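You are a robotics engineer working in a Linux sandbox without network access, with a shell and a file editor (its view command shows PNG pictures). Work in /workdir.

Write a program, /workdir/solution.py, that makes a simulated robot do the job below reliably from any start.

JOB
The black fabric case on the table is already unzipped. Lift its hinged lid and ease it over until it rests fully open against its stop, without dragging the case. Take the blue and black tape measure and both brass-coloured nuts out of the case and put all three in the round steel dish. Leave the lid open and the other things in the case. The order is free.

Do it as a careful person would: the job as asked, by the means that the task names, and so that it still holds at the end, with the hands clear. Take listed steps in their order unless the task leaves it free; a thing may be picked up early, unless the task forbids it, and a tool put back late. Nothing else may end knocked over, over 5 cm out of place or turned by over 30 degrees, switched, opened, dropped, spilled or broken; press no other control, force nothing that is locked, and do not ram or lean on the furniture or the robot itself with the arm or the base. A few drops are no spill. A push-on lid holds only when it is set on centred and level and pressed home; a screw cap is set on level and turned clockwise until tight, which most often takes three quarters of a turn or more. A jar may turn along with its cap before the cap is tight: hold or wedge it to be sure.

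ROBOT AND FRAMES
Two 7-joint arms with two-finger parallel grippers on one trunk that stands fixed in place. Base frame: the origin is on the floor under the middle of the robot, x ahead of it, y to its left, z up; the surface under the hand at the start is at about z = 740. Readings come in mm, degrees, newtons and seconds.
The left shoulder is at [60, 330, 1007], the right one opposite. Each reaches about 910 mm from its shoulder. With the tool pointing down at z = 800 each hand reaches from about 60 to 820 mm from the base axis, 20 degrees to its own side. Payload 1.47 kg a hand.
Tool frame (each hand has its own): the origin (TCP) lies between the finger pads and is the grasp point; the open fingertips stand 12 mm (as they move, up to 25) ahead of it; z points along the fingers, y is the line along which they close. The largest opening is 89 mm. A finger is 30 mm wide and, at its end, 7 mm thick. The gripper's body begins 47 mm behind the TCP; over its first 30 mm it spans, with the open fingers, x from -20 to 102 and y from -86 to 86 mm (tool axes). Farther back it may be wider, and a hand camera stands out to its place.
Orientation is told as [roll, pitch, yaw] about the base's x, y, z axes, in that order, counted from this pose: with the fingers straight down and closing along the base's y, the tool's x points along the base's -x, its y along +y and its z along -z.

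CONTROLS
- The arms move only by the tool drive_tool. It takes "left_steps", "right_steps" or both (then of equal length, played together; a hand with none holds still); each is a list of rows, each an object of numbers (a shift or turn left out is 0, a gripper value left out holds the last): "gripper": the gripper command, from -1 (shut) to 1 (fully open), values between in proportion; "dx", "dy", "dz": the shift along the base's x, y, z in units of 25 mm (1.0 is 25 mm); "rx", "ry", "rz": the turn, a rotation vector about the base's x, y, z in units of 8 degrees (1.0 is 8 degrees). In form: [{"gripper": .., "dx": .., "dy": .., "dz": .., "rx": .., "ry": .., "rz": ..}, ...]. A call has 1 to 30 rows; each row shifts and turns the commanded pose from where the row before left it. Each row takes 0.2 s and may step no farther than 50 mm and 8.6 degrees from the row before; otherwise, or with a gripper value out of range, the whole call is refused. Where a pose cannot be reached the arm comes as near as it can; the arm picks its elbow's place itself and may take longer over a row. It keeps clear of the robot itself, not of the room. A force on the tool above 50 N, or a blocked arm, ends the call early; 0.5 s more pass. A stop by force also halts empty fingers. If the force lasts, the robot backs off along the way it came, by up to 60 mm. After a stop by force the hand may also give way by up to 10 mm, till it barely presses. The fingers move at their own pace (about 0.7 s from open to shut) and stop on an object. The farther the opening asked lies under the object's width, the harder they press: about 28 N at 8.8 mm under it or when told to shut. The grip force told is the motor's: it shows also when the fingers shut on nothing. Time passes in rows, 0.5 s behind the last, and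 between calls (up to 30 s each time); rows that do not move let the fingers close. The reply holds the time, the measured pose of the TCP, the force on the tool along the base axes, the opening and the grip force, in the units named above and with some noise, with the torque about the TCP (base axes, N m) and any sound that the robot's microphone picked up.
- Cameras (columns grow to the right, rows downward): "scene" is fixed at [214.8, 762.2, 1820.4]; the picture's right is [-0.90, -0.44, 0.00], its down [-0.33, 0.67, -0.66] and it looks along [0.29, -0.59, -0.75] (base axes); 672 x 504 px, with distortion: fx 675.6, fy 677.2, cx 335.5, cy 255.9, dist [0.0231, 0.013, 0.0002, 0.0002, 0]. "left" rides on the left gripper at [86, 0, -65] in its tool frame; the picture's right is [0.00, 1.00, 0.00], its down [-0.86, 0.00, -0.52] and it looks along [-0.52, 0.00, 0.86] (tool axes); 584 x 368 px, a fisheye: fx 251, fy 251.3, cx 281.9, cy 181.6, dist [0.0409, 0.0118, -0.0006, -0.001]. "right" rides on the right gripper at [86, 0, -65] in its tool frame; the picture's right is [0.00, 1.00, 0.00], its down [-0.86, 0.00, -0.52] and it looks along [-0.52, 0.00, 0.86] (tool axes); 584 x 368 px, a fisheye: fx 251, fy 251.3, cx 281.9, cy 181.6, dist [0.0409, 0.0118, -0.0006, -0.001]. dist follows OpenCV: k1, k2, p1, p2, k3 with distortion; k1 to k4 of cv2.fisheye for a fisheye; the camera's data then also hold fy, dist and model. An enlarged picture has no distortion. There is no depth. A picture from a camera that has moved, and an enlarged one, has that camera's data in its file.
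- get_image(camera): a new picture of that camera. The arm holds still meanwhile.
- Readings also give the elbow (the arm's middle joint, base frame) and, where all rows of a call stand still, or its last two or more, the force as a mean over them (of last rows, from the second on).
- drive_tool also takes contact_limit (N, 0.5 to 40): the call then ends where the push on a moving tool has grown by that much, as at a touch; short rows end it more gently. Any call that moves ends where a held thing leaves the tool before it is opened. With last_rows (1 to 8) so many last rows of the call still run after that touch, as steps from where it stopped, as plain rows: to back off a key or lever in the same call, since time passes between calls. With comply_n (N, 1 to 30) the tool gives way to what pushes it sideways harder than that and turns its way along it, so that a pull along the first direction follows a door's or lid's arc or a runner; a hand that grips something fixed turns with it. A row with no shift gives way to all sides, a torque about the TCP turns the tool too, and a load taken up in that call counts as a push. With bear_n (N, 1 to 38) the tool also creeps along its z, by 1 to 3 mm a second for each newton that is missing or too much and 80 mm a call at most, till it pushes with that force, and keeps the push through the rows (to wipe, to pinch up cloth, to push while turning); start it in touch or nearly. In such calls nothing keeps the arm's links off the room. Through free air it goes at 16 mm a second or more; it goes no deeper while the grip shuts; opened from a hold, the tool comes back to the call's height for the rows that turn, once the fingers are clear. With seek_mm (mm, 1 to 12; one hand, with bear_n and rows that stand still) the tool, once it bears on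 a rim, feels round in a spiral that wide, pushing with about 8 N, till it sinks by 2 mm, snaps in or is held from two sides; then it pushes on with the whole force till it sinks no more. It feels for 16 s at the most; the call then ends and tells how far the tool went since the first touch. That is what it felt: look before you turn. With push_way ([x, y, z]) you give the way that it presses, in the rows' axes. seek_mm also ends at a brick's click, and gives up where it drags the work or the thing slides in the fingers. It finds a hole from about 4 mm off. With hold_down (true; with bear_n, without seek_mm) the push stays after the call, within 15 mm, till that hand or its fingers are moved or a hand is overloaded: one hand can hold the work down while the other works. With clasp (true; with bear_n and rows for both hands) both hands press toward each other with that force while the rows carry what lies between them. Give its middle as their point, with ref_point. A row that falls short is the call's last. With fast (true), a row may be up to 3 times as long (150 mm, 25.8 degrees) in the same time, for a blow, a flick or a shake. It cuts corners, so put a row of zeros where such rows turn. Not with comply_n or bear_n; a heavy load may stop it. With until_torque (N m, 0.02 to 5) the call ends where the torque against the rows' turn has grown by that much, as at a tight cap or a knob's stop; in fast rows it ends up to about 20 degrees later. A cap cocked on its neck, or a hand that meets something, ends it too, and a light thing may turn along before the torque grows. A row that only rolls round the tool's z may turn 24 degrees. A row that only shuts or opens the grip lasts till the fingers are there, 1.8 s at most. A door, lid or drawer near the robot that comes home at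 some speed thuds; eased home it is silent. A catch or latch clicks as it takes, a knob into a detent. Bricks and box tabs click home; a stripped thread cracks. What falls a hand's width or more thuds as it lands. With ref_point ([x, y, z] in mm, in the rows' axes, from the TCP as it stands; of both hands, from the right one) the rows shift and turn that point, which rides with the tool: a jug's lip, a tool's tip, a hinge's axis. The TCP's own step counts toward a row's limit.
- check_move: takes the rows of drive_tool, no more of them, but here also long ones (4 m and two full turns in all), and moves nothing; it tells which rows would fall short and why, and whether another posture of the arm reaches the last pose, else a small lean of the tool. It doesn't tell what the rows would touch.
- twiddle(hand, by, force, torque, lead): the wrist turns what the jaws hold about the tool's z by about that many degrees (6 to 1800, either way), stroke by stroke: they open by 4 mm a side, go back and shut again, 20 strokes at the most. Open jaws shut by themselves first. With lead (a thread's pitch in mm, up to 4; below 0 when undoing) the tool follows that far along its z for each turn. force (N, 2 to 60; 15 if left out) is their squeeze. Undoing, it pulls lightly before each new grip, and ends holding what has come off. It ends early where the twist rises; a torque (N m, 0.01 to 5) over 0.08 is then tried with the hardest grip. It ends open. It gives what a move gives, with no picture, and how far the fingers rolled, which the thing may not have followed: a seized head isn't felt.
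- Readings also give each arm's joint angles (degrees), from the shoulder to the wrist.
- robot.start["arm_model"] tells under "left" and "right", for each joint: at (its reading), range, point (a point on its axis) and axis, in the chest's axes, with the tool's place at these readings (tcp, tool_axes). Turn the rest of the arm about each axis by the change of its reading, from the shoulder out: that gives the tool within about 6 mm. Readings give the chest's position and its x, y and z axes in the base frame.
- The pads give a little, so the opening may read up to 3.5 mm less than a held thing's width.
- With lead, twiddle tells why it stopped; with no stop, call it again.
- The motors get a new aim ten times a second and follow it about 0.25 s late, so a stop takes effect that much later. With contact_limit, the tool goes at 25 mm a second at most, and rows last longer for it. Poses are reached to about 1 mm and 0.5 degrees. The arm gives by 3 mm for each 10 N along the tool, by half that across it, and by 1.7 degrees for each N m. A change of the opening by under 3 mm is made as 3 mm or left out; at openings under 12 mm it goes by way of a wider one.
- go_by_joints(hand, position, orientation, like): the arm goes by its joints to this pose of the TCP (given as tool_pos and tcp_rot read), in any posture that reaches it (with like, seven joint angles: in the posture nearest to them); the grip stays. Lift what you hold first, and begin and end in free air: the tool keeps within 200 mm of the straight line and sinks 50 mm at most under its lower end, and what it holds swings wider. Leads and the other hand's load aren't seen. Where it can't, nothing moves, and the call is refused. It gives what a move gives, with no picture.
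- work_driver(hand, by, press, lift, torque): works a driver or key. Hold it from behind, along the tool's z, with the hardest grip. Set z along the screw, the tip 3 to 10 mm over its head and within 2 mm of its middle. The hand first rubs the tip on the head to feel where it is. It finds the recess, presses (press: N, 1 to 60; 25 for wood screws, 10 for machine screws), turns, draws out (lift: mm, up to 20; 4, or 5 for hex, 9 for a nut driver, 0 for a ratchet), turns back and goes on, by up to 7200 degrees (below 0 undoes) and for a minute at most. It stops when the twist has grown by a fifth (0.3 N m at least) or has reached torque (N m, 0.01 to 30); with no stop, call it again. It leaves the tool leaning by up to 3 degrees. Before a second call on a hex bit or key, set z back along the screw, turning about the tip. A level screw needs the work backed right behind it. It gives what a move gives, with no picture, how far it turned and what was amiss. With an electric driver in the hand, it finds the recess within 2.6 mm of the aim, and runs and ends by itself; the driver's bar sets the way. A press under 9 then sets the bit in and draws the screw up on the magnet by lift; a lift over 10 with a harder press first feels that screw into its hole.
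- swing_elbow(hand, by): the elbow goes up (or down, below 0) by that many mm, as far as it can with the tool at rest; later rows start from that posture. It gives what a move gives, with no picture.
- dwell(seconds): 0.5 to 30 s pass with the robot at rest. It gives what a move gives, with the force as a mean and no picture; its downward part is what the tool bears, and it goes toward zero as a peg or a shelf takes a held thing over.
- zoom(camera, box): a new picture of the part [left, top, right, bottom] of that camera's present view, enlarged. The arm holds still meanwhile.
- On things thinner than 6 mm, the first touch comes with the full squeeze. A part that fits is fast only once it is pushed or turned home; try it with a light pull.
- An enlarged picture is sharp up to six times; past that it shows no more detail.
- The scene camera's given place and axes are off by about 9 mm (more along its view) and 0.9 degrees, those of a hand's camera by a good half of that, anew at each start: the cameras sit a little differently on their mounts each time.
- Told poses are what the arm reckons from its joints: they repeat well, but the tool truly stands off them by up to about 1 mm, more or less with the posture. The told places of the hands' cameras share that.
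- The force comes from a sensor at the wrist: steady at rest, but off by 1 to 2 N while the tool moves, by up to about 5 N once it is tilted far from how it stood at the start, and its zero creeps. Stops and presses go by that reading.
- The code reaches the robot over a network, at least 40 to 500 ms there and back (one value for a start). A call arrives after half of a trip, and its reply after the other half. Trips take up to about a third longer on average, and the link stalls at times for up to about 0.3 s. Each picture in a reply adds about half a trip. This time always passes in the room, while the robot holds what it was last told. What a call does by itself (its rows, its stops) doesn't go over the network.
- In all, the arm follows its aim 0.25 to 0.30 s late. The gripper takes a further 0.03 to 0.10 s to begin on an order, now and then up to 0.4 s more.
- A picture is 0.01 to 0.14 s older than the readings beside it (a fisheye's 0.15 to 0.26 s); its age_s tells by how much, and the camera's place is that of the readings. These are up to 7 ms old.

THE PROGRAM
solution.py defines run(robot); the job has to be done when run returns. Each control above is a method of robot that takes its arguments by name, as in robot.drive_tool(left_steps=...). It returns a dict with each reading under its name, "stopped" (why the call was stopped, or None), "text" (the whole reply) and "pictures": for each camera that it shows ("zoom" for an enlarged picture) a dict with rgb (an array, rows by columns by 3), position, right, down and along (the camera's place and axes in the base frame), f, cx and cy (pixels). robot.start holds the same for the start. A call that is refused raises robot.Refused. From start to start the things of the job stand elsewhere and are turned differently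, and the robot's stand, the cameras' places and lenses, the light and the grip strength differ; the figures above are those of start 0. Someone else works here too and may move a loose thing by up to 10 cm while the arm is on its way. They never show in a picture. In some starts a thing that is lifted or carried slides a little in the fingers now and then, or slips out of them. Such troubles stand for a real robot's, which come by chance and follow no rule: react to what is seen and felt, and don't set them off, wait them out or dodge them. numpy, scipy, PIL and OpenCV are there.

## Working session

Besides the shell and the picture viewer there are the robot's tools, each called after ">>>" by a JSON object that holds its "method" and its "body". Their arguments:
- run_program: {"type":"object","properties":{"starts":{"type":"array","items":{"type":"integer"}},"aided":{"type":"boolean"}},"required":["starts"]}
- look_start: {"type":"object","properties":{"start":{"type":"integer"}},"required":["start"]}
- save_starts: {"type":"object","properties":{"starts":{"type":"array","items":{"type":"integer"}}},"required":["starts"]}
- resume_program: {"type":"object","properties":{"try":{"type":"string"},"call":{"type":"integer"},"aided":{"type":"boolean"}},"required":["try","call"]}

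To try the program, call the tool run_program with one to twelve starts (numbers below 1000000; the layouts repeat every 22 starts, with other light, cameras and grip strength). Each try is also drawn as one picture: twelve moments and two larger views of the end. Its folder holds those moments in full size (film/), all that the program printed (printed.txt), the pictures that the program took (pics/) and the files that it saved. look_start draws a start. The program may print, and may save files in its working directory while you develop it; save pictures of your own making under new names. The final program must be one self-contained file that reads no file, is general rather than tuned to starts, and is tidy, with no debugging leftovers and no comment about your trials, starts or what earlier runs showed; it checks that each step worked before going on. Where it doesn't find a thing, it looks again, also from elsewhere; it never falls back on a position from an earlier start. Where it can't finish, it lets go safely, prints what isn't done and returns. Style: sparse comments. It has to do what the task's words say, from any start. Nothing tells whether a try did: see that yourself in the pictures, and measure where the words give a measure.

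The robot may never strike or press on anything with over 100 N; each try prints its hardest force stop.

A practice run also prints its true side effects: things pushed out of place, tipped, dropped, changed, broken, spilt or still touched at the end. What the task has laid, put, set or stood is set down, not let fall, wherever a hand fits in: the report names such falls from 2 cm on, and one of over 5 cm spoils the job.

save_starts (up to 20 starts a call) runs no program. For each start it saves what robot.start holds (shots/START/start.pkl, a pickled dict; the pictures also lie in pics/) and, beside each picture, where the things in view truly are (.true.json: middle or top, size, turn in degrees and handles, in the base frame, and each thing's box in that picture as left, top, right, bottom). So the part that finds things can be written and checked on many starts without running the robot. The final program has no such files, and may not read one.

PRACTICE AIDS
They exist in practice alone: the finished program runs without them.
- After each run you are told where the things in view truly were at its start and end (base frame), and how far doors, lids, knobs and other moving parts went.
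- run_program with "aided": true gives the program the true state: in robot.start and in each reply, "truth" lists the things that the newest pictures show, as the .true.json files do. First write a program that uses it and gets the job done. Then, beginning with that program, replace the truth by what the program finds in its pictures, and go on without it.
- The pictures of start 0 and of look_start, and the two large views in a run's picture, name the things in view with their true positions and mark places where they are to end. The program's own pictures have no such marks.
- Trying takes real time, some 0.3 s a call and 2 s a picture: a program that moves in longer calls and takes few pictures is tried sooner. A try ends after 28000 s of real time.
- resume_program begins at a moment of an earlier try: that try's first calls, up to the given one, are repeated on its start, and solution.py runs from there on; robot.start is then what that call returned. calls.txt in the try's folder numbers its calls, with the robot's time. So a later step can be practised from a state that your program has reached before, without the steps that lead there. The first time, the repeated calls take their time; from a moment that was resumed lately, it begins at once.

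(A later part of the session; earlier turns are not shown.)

>>> {"method": "run_program", "body": {"starts": [17,18,19,20,21,10], "aided": true}}

```text
start 17: the program ran to its end; ended at 342 s after 206 calls; force stops 0; side effects: none; picture: runs/011_start17/film.png
truly, at the start (base frame, mm): case lid middle [776.0, 98.0, 845.0], turned to 49.6 degrees (shut 0.0, open 170.0); tape measure middle [785.0, 139.0, 776.0], turned 10.0 degrees; parts dish middle [411.0, 24.0, 761.0], turned 103.0 degrees; axle nut middle [755.0, 176.0, 748.0], turned -90.0 degrees; axle nut middle [761.0, 100.0, 748.0], turned -70.0 degrees
truly, at the end (base frame, mm): case lid middle [806.0, -40.0, 774.0], turned to 170.0 degrees (shut 0.0, open 170.0); tape measure middle [397.0, 5.0, 787.0], turned -41.0 degrees; parts dish middle [411.0, 24.0, 761.0], turned 103.0 degrees; axle nut middle [408.0, 60.0, 764.0], turned 94.0 degrees; axle nut middle [443.0, 34.0, 759.0], turned -120.0 degrees; plus key middle [616.0, 346.0, 785.0], slid to -0.0 (shut 0.0, open 2.0); power key middle [603.0, 344.0, 771.0], slid to -0.0 (shut 0.0, open 2.0); minus key middle [590.0, 342.0, 757.0], slid to -0.0 (shut 0.0, open 2.0); display lead middle [623.0, 439.0, 752.0]; handlebar display middle [633.0, 319.0, 767.0], turned -90.0 degrees
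truly, parts that move: case lid turns from 0 (shut) to 170 (open) degrees: 49.6 at the start, 49.6 to 170 on the way, 170 at the end; minus key slides from 0 (shut) to 2 (open) mm: -0 at the start, -0 to -0 on the way, -0 at the end; power key slides from 0 (shut) to 2 (open) mm: -0 at the start, -0 to -0 on the way, -0 at the end; plus key slides from 0 (shut) to 2 (open) mm: -0 at the start, -0 to -0 on the way, -0 at the end; right clamp screw turns from 0 (shut) to 360 (open) degrees: -0 at the start, -0 to -0 on the way, -0 at the end; zip slider slides from 0 (shut) to 197 (open) mm: 197 at the start, 197 to 197 on the way, 197 at the end; right clamp band turns from 0 (shut) to 15 (open) degrees: 0 at the start, 0 to 0 on the way, 0 at the end; left clamp screw turns from 0 (shut) to 360 (open) degrees: 0 at the start, 0 to 0 on the way, 0 at the end
FAULT tape 0.19
the tape slipped out of the fingers
FAULT nut 0.93
the nut slipped out of the fingers
FAULT nut 0.66
the nut slipped out of the fingers
Done: the lid is open and all three things are in the dish.

start 18: the program ran to its end; ended at 1207 s after 746 calls; force stops 0; side effects: display tipped; kit hex key tipped; display was pushed out of place; case was pushed out of place; kit hex key was pushed out of place; display lead was pushed out of place; picture: runs/011_start18/film.png
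truly, at the start (base frame, mm): case lid middle [726.0, 98.0, 845.0], turned to 49.6 degrees (shut 0.0, open 170.0); tape measure middle [735.0, 139.0, 776.0], turned 10.0 degrees; parts dish middle [269.0, -75.0, 761.0], turned 74.0 degrees; axle nut middle [705.0, 176.0, 748.0], turned -90.0 degrees; axle nut middle [711.0, 100.0, 748.0], turned -70.0 degrees
truly, at the end (base frame, mm): case lid middle [440.0, -123.0, 806.0], turned to 170.0 degrees (shut 0.0, open 170.0); tape measure middle [253.0, -94.0, 770.0], turned -77.0 degrees; parts dish middle [269.0, -77.0, 761.0], turned 73.0 degrees; axle nut middle [464.0, 16.0, 761.0], turned 62.0 degrees; display lead middle [251.0, 322.0, 745.0]; zip slider middle [373.0, 165.0, 773.0], slid to 197.1 (shut 0.0, open 197.0); throttle grip middle [655.0, 431.0, 760.0], turned to -0.0 degrees (shut 0.0, open 65.0); handlebar display middle [179.0, 210.0, 746.0], turned -88.0 degrees
truly, parts that move: case lid turns from 0 (shut) to 170 (open) degrees: 49.6 at the start, 49.6 to 170 on the way, 170 at the end; throttle grip turns from 0 (shut) to 65 (open) degrees: -0 at the start, -0 to -0 on the way, -0 at the end; zip slider slides from 0 (shut) to 197 (open) mm: 197 at the start, 197 to 197.1 on the way, 197.1 at the end; right clamp screw turns from 0 (shut) to 360 (open) degrees: -0 at the start, -0 to -0 on the way, 0 at the end; right clamp band turns from 0 (shut) to 15 (open) degrees: 0 at the start, 0 to 0 on the way, 0 at the end; plus key slides from 0 (shut) to 2 (open) mm: -0 at the start, -0 to -0 on the way, -0 at the end; power key slides from 0 (shut) to 2 (open) mm: -0 at the start, -0 to -0 on the way, -0 at the end; minus key slides from 0 (shut) to 2 (open) mm: -0 at the start, -0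 to -0 on the way, -0 at the end
FAULT tape 0.27
the tape slipped out of the fingers
the tape is not where it was
the tape is not where it was
the tape is not where it was
FAULT nut 0.93
the nut slipped out of the fingers
FAULT nut 0.34
the nut slipped out of the fingers
the nut slipped out of the fingers
the dish was not found
the right hand did not get to its place
the nut is not where it was
the right hand did not get to its place
the fingers did not get down beside the nut
the right hand did not get to its place
the tape is not where it was
the tape is not where it was
the right hand did not get to its place
the fingers did not get down beside the tape
the right hand did not get to its place
the tape is not where it was
the dish was not found
Not done: the lid is not open; 1 x tape not in the dish; 2 x nut not in the dish

start 19: the program ran to its end; ended at 715 s after 446 calls; force stops 0; side effects: none; picture: runs/011_start19/film.png
truly, at the start (base frame, mm): case lid middle [776.0, 99.0, 845.0], turned to 49.6 degrees (shut 0.0, open 170.0); tape measure middle [785.0, 140.0, 776.0], turned 10.0 degrees; parts dish middle [352.0, 20.0, 761.0], turned 72.0 degrees; axle nut middle [755.0, 176.0, 748.0], turned -90.0 degrees; axle nut middle [761.0, 101.0, 748.0], turned -70.0 degrees; plus key middle [616.0, 346.0, 785.0], slid to -0.0 (shut 0.0, open 2.0); power key middle [603.0, 344.0, 771.0], slid to -0.0 (shut 0.0, open 2.0); handlebar display middle [633.0, 319.0, 767.0], turned -90.0 degrees; minus key middle [590.0, 343.0, 757.0], slid to -0.0 (shut 0.0, open 2.0)
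truly, at the end (base frame, mm): case lid middle [817.0, -48.0, 774.0], turned to 170.0 degrees (shut 0.0, open 170.0); tape measure middle [334.0, 5.0, 787.0], turned -47.0 degrees; parts dish middle [352.0, 20.0, 761.0], turned 72.0 degrees; axle nut middle [766.0, 168.0, 748.0], turned -90.0 degrees; axle nut middle [837.0, 79.0, 748.0], turned -92.0 degrees; plus key middle [616.0, 346.0, 785.0], slid to -0.0 (shut 0.0, open 2.0); power key middle [603.0, 344.0, 771.0], slid to -0.0 (shut 0.0, open 2.0); minus key middle [590.0, 343.0, 757.0], slid to -0.0 (shut 0.0, open 2.0); display lead middle [623.0, 439.0, 752.0]; handlebar display middle [633.0, 319.0, 767.0], turned -90.0 degrees
truly, parts that move: case lid turns from 0 (shut) to 170 (open) degrees: 49.6 at the start, 49.6 to 170 on the way, 170 at the end; plus key slides from 0 (shut) to 2 (open) mm: -0 at the start, -0 to -0 on the way, -0 at the end; power key slides from 0 (shut) to 2 (open) mm: -0 at the start, -0 to -0 on the way, -0 at the end; minus key slides from 0 (shut) to 2 (open) mm: -0 at the start, -0 to -0 on the way, -0 at the end; right clamp screw turns from 0 (shut) to 360 (open) degrees: -0 at the start, -0 to -0 on the way, -0 at the end; zip slider slides from 0 (shut) to 197 (open) mm: 197 at the start, 197 to 197.1 on the way, 197 at the end; right clamp band turns from 0 (shut) to 15 (open) degrees: 0 at the start, 0 to 0 on the way, 0 at the end; left clamp screw turns from 0 (shut) to 360 (open) degrees: 0 at the start, 0 to 0 on the way, 0 at the end
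FAULT tape 0.24
the tape slipped out of the fingers
the fingers did not get down beside the nut
the fingers did not get down beside the nut
the fingers did not close on the nut
the fingers did not get down beside the nut
the fingers did not get down beside the nut
the fingers did not get down beside the nut
the fingers did not get down beside the nut
the fingers did not get down beside the nut
the fingers did not get down beside the nut
the fingers did not close on the nut
the fingers did not get down beside the nut
the fingers did not get down beside the nut
the fingers did not get down beside the nut
the fingers did not close on the nut
the fingers did not get down beside the nut
the fingers did not get down beside the nut
the fingers did not get down beside the nut
the fingers did not get down beside the nut
the fingers did not close on the nut
the fingers did not get down beside the nut
the fingers did not get down beside the nut
the fingers did not get down beside the nut
the fingers did not get down beside the nut
the fingers did not get down beside the nut
the fingers did not close on the nut
the fingers did not get down beside the nut
Not done: 2 x nut not in the dish

start 20: the program ran to its end; ended at 1287 s after 826 calls; force stops 0; side effects: kit hex key tipped; spoke key was pushed out of place; case was pushed out of place; display was pushed out of place; hose clamp was pushed out of place; kit hex key was pushed out of place; picture: runs/011_start20/film.png
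truly, at the start (base frame, mm): case lid middle [726.0, 48.0, 845.0], turned to 49.6 degrees (shut 0.0, open 170.0); tape measure middle [735.0, 89.0, 776.0], turned 10.0 degrees; parts dish middle [282.0, 72.0, 761.0], turned 45.0 degrees; axle nut middle [705.0, 126.0, 748.0], turned -90.0 degrees; axle nut middle [711.0, 50.0, 748.0], turned -70.0 degrees; plus key middle [566.0, 296.0, 785.0], slid to -0.0 (shut 0.0, open 2.0); power key middle [553.0, 294.0, 771.0], slid to -0.0 (shut 0.0, open 2.0); handlebar display middle [583.0, 269.0, 767.0], turned -90.0 degrees; minus key middle [540.0, 292.0, 757.0], slid to -0.0 (shut 0.0, open 2.0)
truly, at the end (base frame, mm): case lid middle [417.0, 46.0, 828.0], turned to 170.0 degrees (shut 0.0, open 170.0); tape measure middle [391.0, 76.0, 773.0], turned -20.0 degrees; parts dish middle [281.0, 71.0, 761.0], turned 44.0 degrees; axle nut middle [547.0, 145.0, 745.0], turned 165.0 degrees; axle nut middle [289.0, 253.0, 770.0], turned -1.0 degrees; zip slider middle [353.0, 330.0, 767.0], slid to 197.1 (shut 0.0, open 197.0); plus key middle [472.0, 347.0, 785.0], slid to -0.0 (shut 0.0, open 2.0); power key middle [459.0, 347.0, 771.0], slid to -0.0 (shut 0.0, open 2.0); minus key middle [446.0, 348.0, 757.0], slid to -0.0 (shut 0.0, open 2.0); display lead middle [496.0, 423.0, 753.0]; magnet disc middle [374.0, 290.0, 753.0], turned -67.0 degrees; kit hex key middle [323.0, 251.0, 764.0], turned -1.0 degrees; handlebar display middle [484.0, 317.0, 767.0], turned -100.0 degrees; spoke key middle [409.0, 258.0, 759.0], turned -102.0 degrees; zip case middle [317.0, 192.0, 785.0], turned -57.0 degrees; cut-off brake middle [618.0, -358.0, 756.0], turned -90.0 degrees
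truly, parts that move: case lid turns from 0 (shut) to 170 (open) degrees: 49.6 at the start, 49.6 to 170 on the way, 170 at the end; plus key slides from 0 (shut) to 2 (open) mm: -0 at the start, -0 to -0 on the way, -0 at the end; power key slides from 0 (shut) to 2 (open) mm: -0 at the start, -0 to -0 on the way, -0 at the end; minus key slides from 0 (shut) to 2 (open) mm: -0 at the start, -0 to -0 on the way, -0 at the end; right clamp screw turns from 0 (shut) to 360 (open) degrees: -0 at the start, -0 to -0 on the way, 0 at the end; zip slider slides from 0 (shut) to 197 (open) mm: 197 at the start, 197 to 197.1 on the way, 197.1 at the end; right clamp band turns from 0 (shut) to 15 (open) degrees: 0 at the start, 0 to 0 on the way, 0 at the end; left clamp screw turns from 0 (shut) to 360 (open) degrees: 0 at the start, 0 to 0 on the way, 0 at the end
FAULT tape 0.28
the tape slipped out of the fingers
the tape slipped out of the fingers
the nut slipped out of the fingers
FAULT nut 0.35
the nut slipped out of the fingers
FAULT nut 0.52
the nut slipped out of the fingers
the nut slipped out of the fingers
the dish was not found
no hand reaches the tape
no hand reaches the tape
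no hand reaches the tape
no hand reaches the tape
the right hand did not get to its place
the dish was not found
no hand reaches the tape
the right hand did not get to its place
the hand does not reach into the dish
the nut is not where it was
the dish was not found
Not done: the lid is not open; 1 x tape not in the dish; 2 x nut not in the dish

start 21: the program ran to its end; ended at 338 s after 218 calls; force stops 0; side effects: none; picture: runs/011_start21/film.png
truly, at the start (base frame, mm): case lid middle [776.0, 98.0, 845.0], turned to 49.6 degrees (shut 0.0, open 170.0); tape measure middle [785.0, 139.0, 776.0], turned 10.0 degrees; parts dish middle [449.0, 283.0, 761.0], turned -97.0 degrees; axle nut middle [755.0, 176.0, 748.0], turned -90.0 degrees; axle nut middle [761.0, 100.0, 748.0], turned -70.0 degrees
truly, at the end (base frame, mm): case lid middle [806.0, -40.0, 774.0], turned to 170.0 degrees (shut 0.0, open 170.0); tape measure middle [464.0, 306.0, 787.0], turned -10.0 degrees; parts dish middle [449.0, 283.0, 761.0], turned -96.0 degrees; axle nut middle [423.0, 267.0, 759.0], turned 113.0 degrees; axle nut middle [467.0, 259.0, 759.0], turned 53.0 degrees; plus key middle [616.0, 346.0, 785.0], slid to -0.0 (shut 0.0, open 2.0); power key middle [603.0, 344.0, 771.0], slid to -0.0 (shut 0.0, open 2.0); minus key middle [590.0, 342.0, 757.0], slid to -0.0 (shut 0.0, open 2.0); display lead middle [623.0, 439.0, 752.0]; handlebar display middle [633.0, 319.0, 767.0], turned -90.0 degrees
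truly, parts that move: case lid turns from 0 (shut) to 170 (open) degrees: 49.6 at the start, 49.6 to 170 on the way, 170 at the end; power key slides from 0 (shut) to 2 (open) mm: -0 at the start, -0 to -0 on the way, -0 at the end; minus key slides from 0 (shut) to 2 (open) mm: -0 at the start, -0 to -0 on the way, -0 at the end; plus key slides from 0 (shut) to 2 (open) mm: -0 at the start, -0 to -0 on the way, -0 at the end; throttle grip turns from 0 (shut) to 65 (open) degrees: -0 at the start, -0 to -0 on the way, -0 at the end; left clamp screw turns from 0 (shut) to 360 (open) degrees: 0 at the start, 0 to 0 on the way, 0 at the end; right clamp screw turns from 0 (shut) to 360 (open) degrees: -0 at the start, -0 to -0 on the way, -0 at the end; zip slider slides from 0 (shut) to 197 (open) mm: 197 at the start, 197 to 197 on the way, 197 at the end
FAULT tape 0.2
the tape slipped out of the fingers
FAULT nut 0.85
the nut slipped out of the fingers
FAULT nut 0.66
the nut slipped out of the fingers
Done: the lid is open and all three things are in the dish.

start 10: the program ran to its end; ended at 378 s after 207 calls; force stops 0; side effects: none; picture: runs/011_start10/film.png
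truly, at the start (base frame, mm): case lid middle [726.0, 99.0, 845.0], turned to 49.6 degrees (shut 0.0, open 170.0); tape measure middle [735.0, 140.0, 776.0], turned 10.0 degrees; parts dish middle [282.0, 58.0, 761.0], turned 103.0 degrees; axle nut middle [705.0, 176.0, 748.0], turned -90.0 degrees; axle nut middle [711.0, 101.0, 748.0], turned -70.0 degrees
truly, at the end (base frame, mm): case lid middle [756.0, -40.0, 774.0], turned to 170.0 degrees (shut 0.0, open 170.0); tape measure middle [260.0, 41.0, 787.0], turned -46.0 degrees; parts dish middle [282.0, 58.0, 761.0], turned 103.0 degrees; axle nut middle [284.0, 87.0, 764.0], turned -96.0 degrees; axle nut middle [313.0, 57.0, 759.0], turned 87.0 degrees; plus key middle [566.0, 346.0, 785.0], slid to -0.0 (shut 0.0, open 2.0); power key middle [553.0, 344.0, 771.0], slid to -0.0 (shut 0.0, open 2.0); minus key middle [540.0, 343.0, 757.0], slid to -0.0 (shut 0.0, open 2.0); display lead middle [573.0, 439.0, 752.0]; handlebar display middle [583.0, 319.0, 767.0], turned -90.0 degrees; throttle grip middle [654.0, 431.0, 760.0], turned to -0.0 degrees (shut 0.0, open 65.0)
truly, parts that move: case lid turns from 0 (shut) to 170 (open) degrees: 49.6 at the start, 49.6 to 170 on the way, 170 at the end; minus key slides from 0 (shut) to 2 (open) mm: -0 at the start, -0 to -0 on the way, -0 at the end; power key slides from 0 (shut) to 2 (open) mm: -0 at the start, -0 to -0 on the way, -0 at the end; zip slider slides from 0 (shut) to 197 (open) mm: 197 at the start, 197 to 197 on the way, 197 at the end; right clamp screw turns from 0 (shut) to 360 (open) degrees: -0 at the start, -0 to -0 on the way, -0 at the end; right clamp band turns from 0 (shut) to 15 (open) degrees: 0 at the start, 0 to 0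 on the way, 0 at the end; plus key slides from 0 (shut) to 2 (open) mm: -0 at the start, -0 to -0 on the way, -0 at the end; throttle grip turns from 0 (shut) to 65 (open) degrees: -0 at the start, -0 to -0 on the way, -0 at the end
FAULT tape 0.37
the tape slipped out of the fingers
FAULT nut 0.84
the nut slipped out of the fingers
FAULT nut 0.69
the nut slipped out of the fingers
Done: the lid is open and all three things are in the dish.
```

```bash
cd /workdir; ls; ls runs | tail -20; cd dev; ls; cat build.sh; cat lg.sh; cat fault.py; cat rec.py; wc -l src/*
```

```text
dev
pics
runs
shots
solution.py
start0
008_start5
008_start7
009_start0
009_start7
010_start10
010_start12
010_start13
010_start14
010_start15
010_start2
010_start4
010_start6
010_start8
010_start9
011_start10
011_start17
011_start18
011_start19
011_start20
011_start21
a.txt
aided_job.py
aided_vision.py
b.txt
base.py
build.sh
c1.png
cam.py
data.py
ed.py
fault.py
kin.py
lg.sh
lib.py
m0.png
m1.png
m2.png
m2.py
m3.png
mont.py
mounts.pkl
mounts2.pkl
ov.py
rec.py
src
t_cal.py
t_carry.py
t_case.py
t_case2.py
t_clut.py
t_col.py
t_col2.py
t_dish0.py
t_fing.py
t_gt.py
t_lid.py
t_nut.py
t_ov.py
t_plan.py
t_start.py
t_tape.py
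t_tape0.py
t_y.py
t_y2.py
tab.py
v.png
view.py
#!/bin/bash
cd /workdir/dev
python3 - "$@" <<'P'
import sys
parts=[open(f'src/{n}.py').read().strip('\n') for n in ('1_shapes','2_camera','2_find','2_things','3_hand','4_plan','5_job')]
s='\n\n\n'.join(parts)+'\n'
for extra in sys.argv[1:]: s+=open(extra).read()
open('../solution.py','w').write(s); compile(s,'solution.py','exec'); print(len(s.split('\n')),'lines')
P
#!/bin/bash
# lg.sh run from to
grep -v "TRUTH \(kit\|spoke\|magnet\|zip\)" /workdir/runs/$1/log.txt | sed 's/  */ /g; s/ [0-9.]*s$//; s/; the commanded pose.*//; s/\(search_dish \[\[[^]]*\], [0-9.]*\]\).*/\1/' | cut -c1-170 | awk -v a="$2" -v b="$3" '/^ PIC /{n=$2} n>=a && n<=b'


_run2=run
def run(robot):
    seed=int(abs(robot.start['left_tool_pos'][0]*10+robot.start['right_tool_pos'][2]*10))
    rng=np.random.default_rng(seed); todo={'tape':1,'nut':2}
    carry=Job.carry
    def faulty(self,hand,place,axes):
        kind=hand.load.kind
        if todo[kind]>0:
            todo[kind]-=1
            gate,over=plan_carry(hand,place,axes,[self.dish]+self.placed); s=rng.uniform(0.25,0.95) if kind=='nut' else rng.uniform(0.15,0.62)
            print('FAULT',kind,round(s,2))
            hand.move((at_height(hand.place,gate[2]+(15 if s>.7 else 0)),hand.axes),step=22)
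            start=hand.place; goal=at_height(place,start[2]); n=int(np.linalg.norm(goal-start)*s/22)+1; d=(goal-start)*s/n/25
            rows=[dict(dx=float(d[0]),dy=float(d[1]),rx=float(rng.normal(0,.25)) if kind=='tape' else 0.) for _ in range(n)]
            if kind=='tape' and rng.random()<.7:
                w=hand.axes[:,0]*rng.choice([-1,1])
                for r in rows[-4:]: r.update(rx=float(w[0]*.9),ry=float(w[1]*.9),rz=float(w[2]*.9))
            rows[-2 if n>1 else -1]['gripper']=1.0
            hand.drive(rows); hand.grip(0)
        carry(self,hand,place,axes)
    Job.carry=faulty
    _run2(robot)


import pickle, sys, traceback, time
class Rec:
    def __init__(s, robot):
        s._r=robot; s.start=robot.start; s.Refused=robot.Refused; s.last={}; s.n=0; s.known=[]; s.log=open('log.txt','w',buffering=1)
        s.last={'left':robot.start,'right':robot.start}
        pickle.dump(robot.start,open('start.pkl','wb'))
    def tag(s):
        names=[f.name for f in traceback.extract_stack() if hasattr(Job,f.name) and f.name not in('work','looks','go','fill_dish','move_to_dish','__init__')]
        return '-'.join(names[-2:])
    def note(s,r,h):
        s.last[h]=r
        print(f"[{s.tag()}] t{r['t']} {h} {r[h+'_tool_pos']} {r[h+'_tcp_rot']} F{r[h+'_contact_force']} w{r[h+'_gripper_width']} q{[r[h+'_joint angles'][i] for i in (3,5,6)]}", *[l.replace('the force on the tool changed by as much as was asked; the commanded pose now lies on the row\'s line, as far along as the tool got','TOUCH') for l in r['text'].split('\n') if not l.startswith(('t:','left','right','chest'))],file=s.log)
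        return r
    def drive_tool(s,**k):
        h='left' if 'left_steps' in k else 'right'; r=s._r.drive_tool(**k)
        if k[h+'_steps']==[{}] and not r['stopped']: s.last[h]=r; return r
        return s.note(r,h)
    def go_by_joints(s,**k): return s.note(s._r.go_by_joints(**k),k['hand'])
    def dwell(s,**k): return s._r.dwell(**k)
    def get_image(s,camera):
        r=s._r.get_image(camera=camera); truth=r.get('truth') or []; s.n+=1; tag=s.tag()
        print('  PIC',s.n,camera,tag,file=s.log)
        for t in truth:
            if t['name'] in ('axle nut','tape measure','parts dish','zip case','kit hex key','spoke key','magnet disc'):
                key=(t['name'],*t['centre'])
                if not any(k[0]==key[0] and np.linalg.norm(np.subtract(k[1:],key[1:]))<2.5 for k in s.known):
                    s.known.append(key); print('    TRUTH',t['name'],t['centre'],t['yaw'],t['tilt'],t['foot_top_z'],file=s.log)
        state=s.last.get(camera,s.start)
        pickle.dump(dict(pic=r['pictures'][camera],cam=camera,tag=tag,truth=truth,state={k:v for k,v in state.items() if k not in('pictures','truth')}),open(f'p{s.n:02d}_{tag}.pkl','wb'))
        return r
def _brief(v):
    if isinstance(v,Thing): return f"{v.kind}{v.centre.round(1).tolist()}"+(f" n{azimuth(v.axes[:,2]):.0f} z{v.axes[2].round(2).tolist()}" if v.kind=='tape' else '')
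    if isinstance(v,Grasp): return f"Grasp({v.place.round(1).tolist()} swing{np.round(swing_and_heading(v.axes)[0]).tolist()} head{swing_and_heading(v.axes)[1]:.0f} o{v.opening} c{v.cost:.1f} {v.cluttered})"
    if isinstance(v,Fit): return f"Fit({np.round(astuple(v.found),1).tolist()} s{v.support:.2f})"
    if isinstance(v,(Case,Dish)): return str(np.round(astuple(v),1).tolist())
    if isinstance(v,(list,tuple)): return '['+', '.join(map(_brief,v))+']'
    if isinstance(v,np.ndarray): return str(v.round(1).tolist()) if v.size<4 else '..'
    if isinstance(v,(float,np.floating)): return f'{v:.2f}'
    return str(v) if isinstance(v,(bool,int,str,type(None),np.bool_)) else type(v).__name__
_run=run
def run(robot):
    rec=Rec(robot); g=globals(); _print=print
    def traced(f,name,extra=None):
        def w(*a,**k):
            t=time.process_time(); r=f(*a,**k); _print('    ',name,_brief(r),_brief(extra(a[0])) if extra else '',f'{time.process_time()-t:.1f}s',file=rec.log); return r
        return w
    for n in ('search_case','track_case','search_dish','fit_dish','plan_grasp','plan_set_down','plan_carry','nuts_in'): g[n]=traced(g[n],n)
    TapeFinder.refine=traced(TapeFinder.refine,'tape'); Hand.lower=traced(Hand.lower,'lower')
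    Job.take_stock=traced(Job.take_stock,'stock',lambda j:j.placed)
    def both(*a,**k):
        _print(*a,**k)
        if not k: _print('SAY',*a,file=rec.log)
    g['print']=both
    _run(rec)
  275 src/1_shapes.py
  212 src/2_camera.py
   88 src/2_find.py
  145 src/2_things.py
  147 src/3_hand.py
  173 src/4_plan.py
  380 src/5_job.py
 1420 total
```

```bash
cd /workdir/dev; cat src/5_job.py
```

```text
# ---------------------------------------------------------------- the job

class Job:
    WANTED = {"tape": 1, "nut": 2}
    WIDTHS = {"tape": (27, 80), "nut": (8, 27)}
    CONVINCING = 0.6

    def __init__(self, robot):
        self.robot = robot
        self.hands = [Hand(robot, side) for side in ("left", "right")]
        self.hand = None
        self.case = self.dish = None
        self.lid_open = False
        self.placed = []
        self.failed_grasps = []
        self.last_seen = WORK_AREA

    # ------------------------------------------------------------ going and looking

    @property
    def safe_height(self):
        return TABLE + (140 if self.lid_open else 260)

    def go(self, hand, place, axes, opening=FULL_OPENING):
        for other in self.hands:
            if other is not hand and not other.parked:
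                other.park(self.safe_height)
        self.hand = hand
        hand.travel(place, axes, self.safe_height, opening=None if hand.load else opening)

    def looks(self, target, distance, slanted=True, hands=None):
        """Yields a view of the target from above, then views from all sides."""
        hands = [hand for hand in self.hands if hand.load] or hands
        hands = hands or sorted(self.hands, key=lambda hand: apart(hand.shoulder, target) + 250 * hand.parked)
        for slant, side in [(0, 0)] + slanted * [(28, side) for side in (90, 270, 180, 0)]:
            for hand in hands:
                pose = view_pose(hand, target, distance, slant, hand.outward(target) + side)
                if not pose:
                    continue
                try:
                    self.go(hand, *pose)
                except Trouble as trouble:
                    print(trouble)
                    continue
                yield hand.look()
                hands = [hand]
                break

    def look_at(self, target, distance, hands=None):
        for view in self.looks(target, distance, hands=hands):
            return view
        raise Trouble("no hand can look there")

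    def hands_for(self, place):
        """The hands in the order of their fitness to carry something from there to the dish."""
        return sorted(self.hands, key=lambda hand: apart([place, self.dish.origin], hand.shoulder).max())

    def scene(self):
        picture = self.robot.get_image(camera="scene")["pictures"]["scene"]
        return View(picture, tint=View(picture).cast())

    def table_looks(self, near):
        """Yields views that together cover the table within reach, the nearest first."""
        for target in sorted(lattice((400, 700), (-450, -150, 150, 450), (TABLE,)), key=lambda p: apart(p, near)):
            yield from self.looks(target, 380, slanted=False)

    def first_views(self):
        pictures = self.robot.start["pictures"]
        return [View(pictures["scene"])] + [hand.camera.view(pictures[hand.side], hand.place, hand.axes, hand.opening)
                                            for hand in self.hands]

    # ------------------------------------------------------------ the case and the dish

    def find_case(self, views):
        elsewhere = self.table_looks(WORK_AREA)
        for _ in range(4):
            rough = search_case(views).found
            for close in islice(self.looks(rough.origin, 400), 3):
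                views = views + [close]
                fit = track_case(close, search_case(views).found)
                if fit.support > self.CONVINCING:
                    self.case = fit.found
                    return
            views = [self.scene(), *islice(elsewhere, 2)]
        raise Trouble("the case was not found")

    def case_stands_still(self, view):
        """Corrects the case's place by the view; false if it is not about where it was."""
        fit = track_case(view, self.case)
        if fit.support < self.CONVINCING:
            return False
        before, self.case = self.case, replace(fit.found, angle=Case.STOP) if self.lid_open else fit.found
        return apart(before.origin, self.case.origin) < 10

    def check_lid(self):
        view = self.look_at(self.case.hinge, 380, self.hands_for(self.case.origin))
        fit = track_case(view, self.case, range(20, 171, 30))
        if fit.support > self.CONVINCING:
            self.case = fit.found
        else:
            self.lid_open = False
            self.find_case([view, self.scene()])
        self.lid_open = self.case.angle > Case.STOP - 6

    def track_dish(self, view, radius=130):
        """Corrects the places of the dish and of what lies in it; false if the view does not show it."""
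        for dish, score in search_dish(view, self.dish.origin, radius):
            fit = fit_dish(view, dish)
            if score > 0.45 and fit.support > 0.5:
                self.placed = [replace(t, centre=t.centre + fit.found.origin - self.dish.origin) for t in self.placed]
                self.dish = fit.found
                return True
        return False

    def find_dish(self, views):
        elsewhere = self.table_looks(WORK_AREA)
        while views:
            guesses = [guess for view in views for guess in search_dish(view, WORK_AREA, 650) if guess[1] > 0.35]
            for self.dish, _ in sorted(guesses, key=lambda guess: -guess[1])[:3]:
                if any(self.track_dish(view, 70) for view in islice(self.looks(self.dish.origin, 330), 2)):
                    return
            views = list(islice(elsewhere, 2))
        raise Trouble("the dish was not found")

    # ------------------------------------------------------------ the lid

    def open_lid(self):
        for _ in range(4):
            try:
                self.swing_lid()
            except Trouble as trouble:
                print(trouble)
            self.check_lid()
            if self.lid_open:
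                return
        raise Trouble("the lid did not open")

    def swing_lid(self):
        hand = plan_lid(self.hands, self.case, self.dish)[0]
        self.case_stands_still(self.look_at(self.case.origin, 400, [hand]))
        hand, end, tilt = plan_lid([hand], self.case, self.dish)
        self.go(hand, *lid_path(self.case, end, tilt)[0][0])
        if not self.case_stands_still(hand.look()):
            raise Trouble("the case is not where it was")
        entry, _ = lid_path(self.case, end, tilt)
        hand.travel(*entry[0][:2], self.safe_height)
        if hand.follow(entry, contact_limit=6) or not self.case_stands_still(hand.look()):
            hand.move(entry[0][:2], step=8)
            raise Trouble("the fingers did not get around the lid")
        _, arc = lid_path(self.case, end, tilt)
        if hand.follow(arc, contact_limit=8):
            along = self.case.axes[:, 0]
            hand.shift(45 * unit(np.cross(along, np.cross(hand.place - self.case.hinge, along))), step=3)
        hand.shift(110 * UP)
        hand.park(self.safe_height)

    # ------------------------------------------------------------ finding the things

    def things_in(self, view, kind, wanted):
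        """The things of a kind that the view shows at places that are wanted(place), the clearest first."""
        if kind == "nut":
            nuts = sorted(nuts_in(view, self.case, self.dish), key=lambda seen: not seen[1])
            return [nut for nut, _ in nuts if wanted(nut.centre)]
        fits = (TapeFinder([view]).search(place, floor_height(place, self.case, self.dish))
                for place in blue_places(view, self.case, self.dish) if wanted(place))
        return [tape for tape, match in islice(fits, 3) if match > self.CONVINCING]

    def in_dish(self, place):
        return apart(place, self.dish.origin) < Dish.RIM_RADIUS

    def count(self, kind):
        return sum(thing.kind == kind for thing in self.placed)

    def missing(self):
        return [kind for kind, number in self.WANTED.items() if self.count(kind) < number]

    def take_stock(self, expected):
        """Looks into the dish, from more sides while it shows less than expected."""
        self.placed = []
        for view in self.looks(self.dish.origin, 270):
            if not self.track_dish(view):
                self.find_dish([view, self.scene()])
                view = self.look_at(self.dish.origin, 270)
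            for kind, number in expected.items():
                for thing in self.things_in(view, kind, self.in_dish) if self.count(kind) < number else ():
                    known = any(t.kind == kind and apart(t.centre, thing.centre) < 18 for t in self.placed)
                    if self.count(kind) < number and self.dish.holds(thing) and not known:
                        self.placed.append(thing)
            if len(self.placed) == sum(expected.values()):
                return

    def find_in_case(self):
        """The tape measure or else a nut in the case, with a close view of it."""
        view = self.look_at(self.case.origin, 270, self.hands_for(self.case.origin))
        if not self.case_stands_still(view):
            self.check_lid()
            view = self.look_at(self.case.origin, 270)
        for kind in self.WANTED:
            for thing in self.things_in(view, kind, lambda place: self.case.outside(place) < 0):
                return thing, view
        return None

    def find_elsewhere(self, kind):
        """A thing of this kind anywhere outside the dish, with a close view of it."""
        refuted = []

        def worth_a_look(place):
            return (not self.in_dish(place) and all(apart(place, other) > 30 for other in refuted)
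                    and min(apart(place, hand.shoulder) for hand in self.hands) < 850)

        for far in chain([self.scene()], self.table_looks(self.last_seen), self.looks(self.case.origin, 270)):
            if kind == "nut":
                places = [nut.centre for nut in self.things_in(far, kind, worth_a_look)]
            else:
                places = blue_places(far, self.case, self.dish)
            for place in filter(worth_a_look, places):
                for close in islice(self.looks(at_height(place, TABLE), 260), 2):
                    for thing in self.things_in(close, kind, lambda p: apart(p, place) < 70 and not self.in_dish(p)):
                        return thing, close
                refuted.append(place)
        return None

    # ------------------------------------------------------------ moving the things

    def recognise(self, view, thing, within):
        """The thing as the view shows it, if it has stayed in its place."""
        if thing.kind == "tape":
            seen = [tape for tape, match in [TapeFinder([view]).track(thing)] if match > self.CONVINCING]
        else:
            seen = [nut for nut, _ in nuts_in(view, self.case, self.dish)]
        seen = min(seen, key=lambda other: apart(other.centre, thing.centre), default=None)
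        if not seen or apart(seen.centre, thing.centre) > within:
            raise Trouble(f"the {thing.kind} is not where it was")
        return seen

    def choose_grasp(self, thing, view):
        others = [other for kind in self.WANTED for other in self.things_in(
            view, kind, lambda p: 15 + 30 * (kind == thing.kind == "tape") < apart(p, thing.centre) < 200)]
        clutter = clutter_around(view, thing)
        for hand in self.hands_for(thing.centre):
            grasp = plan_grasp(hand, thing, [self.case, self.dish] + others, clutter, self.failed_grasps)
            if grasp:
                return hand, grasp
        raise Trouble(f"no hand reaches the {thing.kind}")

    def pick_up(self, thing, view):
        hand, grasp = self.choose_grasp(thing, view)
        try:
            self.go(hand, grasp.place + HOVER * UP, grasp.axes, grasp.opening)
            thing = self.aim(hand, thing, grasp, 14)
            if hand.move((grasp.place + (25 if thing.kind == "nut" else 50) * UP, grasp.axes), step=12):
                raise Trouble("the fingers met something")
            thing = self.aim(hand, thing, grasp, 7)
            self.close_on(hand, thing, grasp)
        except Trouble:
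            self.failed_grasps.append(grasp)
            hand.shift(max(grasp.place[2] + HOVER - hand.place[2], 0) * UP, step=12)
            raise
        hand.take(thing)
        hand.shift(15 * UP, step=5)

    def aim(self, hand, thing, grasp, within):
        """Looks again and moves the grasp along with the thing's corrected place."""
        seen = self.recognise(hand.look(), thing, within)
        turn = spin(wrap(azimuth(seen.axes[:, 2]) - azimuth(thing.axes[:, 2])) * UP * thing.on_edge)
        centre = at_height(seen.centre, thing.centre[2])
        grasp.place, grasp.axes = centre + turn @ (grasp.place - thing.centre), turn @ grasp.axes
        return replace(seen, centre=centre)

    def close_on(self, hand, thing, grasp):
        if thing.kind == "nut":
            touch = hand.lower(grasp.place, grasp.axes)
            if touch is None or touch > 4:
                raise Trouble("the fingers did not get down beside the nut")
            hand.shift((6.5 if grasp.cluttered and touch < 0.5 else 2.5) * UP, step=2)
        elif hand.move((grasp.place, grasp.axes), step=4, contact_limit=4):
            if hand.place[2] > grasp.place[2] + 8:
                raise Trouble("the fingers did not get down beside the tape")
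            hand.shift(4 * UP, step=2)
        self.recognise(hand.look(), thing, 9)
        hand.grip(0)
        least, most = self.WIDTHS[thing.kind]
        if not least < hand.opening < most:
            hand.grip(grasp.opening)
            raise Trouble(f"the fingers did not close on the {thing.kind}")

    def carry(self, hand, place, axes):
        gate, over = plan_carry(hand, place, axes, [self.dish] + self.placed)
        hand.travel(gate, axes, gate[2], step=22)
        hand.travel(over, axes, over[2], step=18)

    def set_down(self, hand):
        for attempt in range(5):
            more_to_come = len(self.placed) + 1 < sum(self.WANTED.values())
            place, axes = plan_set_down(hand, self.dish, self.placed, more_to_come)
            self.carry(hand, place, axes)
            fit, height = fit_dish(hand.look(), self.dish), hand.place[2]
            if fit.support > 0.5 and apart(fit.found.origin, self.dish.origin) < 9:
                place = place + fit.found.origin - self.dish.origin
                hand.move((at_height(place, height), axes), step=5)
                touch = hand.lower(place, axes)
                if touch is not None and touch < hand.load.half[2] + 2.5 + 3 * attempt:
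                    hand.let_go()
                    return
                hand.move((at_height(place, height), axes), step=12)
            self.take_stock({kind: self.count(kind) for kind in self.WANTED})
        raise Trouble(f"the {hand.load.kind} found no room in the dish")

    def put_back(self, hand):
        place, axes = hand.taken_at
        hand.travel(place + 30 * UP, axes, self.safe_height + 20, step=22)
        hand.lower(place, axes)
        hand.let_go()

    def move_to_dish(self, thing, view):
        self.last_seen = thing.centre
        try:
            self.pick_up(thing, view)
            try:
                self.set_down(self.hand)
            finally:
                if self.hand.load:
                    self.put_back(self.hand)
        except Slip as slip:
            print(slip)
            self.last_seen = self.hand.place
            self.robot.dwell(seconds=3)
            if apart(self.last_seen, self.dish.origin) > 2 * Dish.RIM_RADIUS:
                return
        except Trouble as trouble:
            print(trouble)
            return
        self.take_stock({kind: min(self.count(kind) + (kind == thing.kind), number) for kind, number in self.WANTED.items()})

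    def fill_dish(self):
        for _ in range(14):
            found = self.find_in_case() or next(filter(None, map(self.find_elsewhere, self.missing())), None)
            if not found:
                return
            self.move_to_dish(*found)

    # ------------------------------------------------------------ the whole

    def work(self):
        views = self.first_views()
        self.find_dish(views)
        self.find_case(views)
        self.lid_open = self.case.angle > Case.STOP - 6
        for _ in range(2):
            if not self.lid_open:
                self.open_lid()
            self.fill_dish()
            self.check_lid()
            self.take_stock(self.WANTED)
            if self.lid_open and not self.missing():
                return

    def withdraw(self):
        for hand in self.hands:
            if hand.load:
                hand.lower(hand.place - (hand.load_at(hand.place, hand.axes).bottom - TABLE) * UP, hand.axes)
                hand.let_go()
            if not hand.parked:
                hand.park(self.safe_height)

    def report(self):
        undone = [] if self.lid_open else ["the lid is not open"]
        undone += [f"{number - self.count(kind)} x {kind} not in the dish"
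                   for kind, number in self.WANTED.items() if self.count(kind) < number]
        print("Not done: " + "; ".join(undone) if undone else "Done: the lid is open and all three things are in the dish.")


def run(robot):
    job = Job(robot)
    for stage in (job.work, job.withdraw):
        try:
            stage()
        except (Trouble, robot.Refused) as trouble:
            print(trouble)
    job.report()
```

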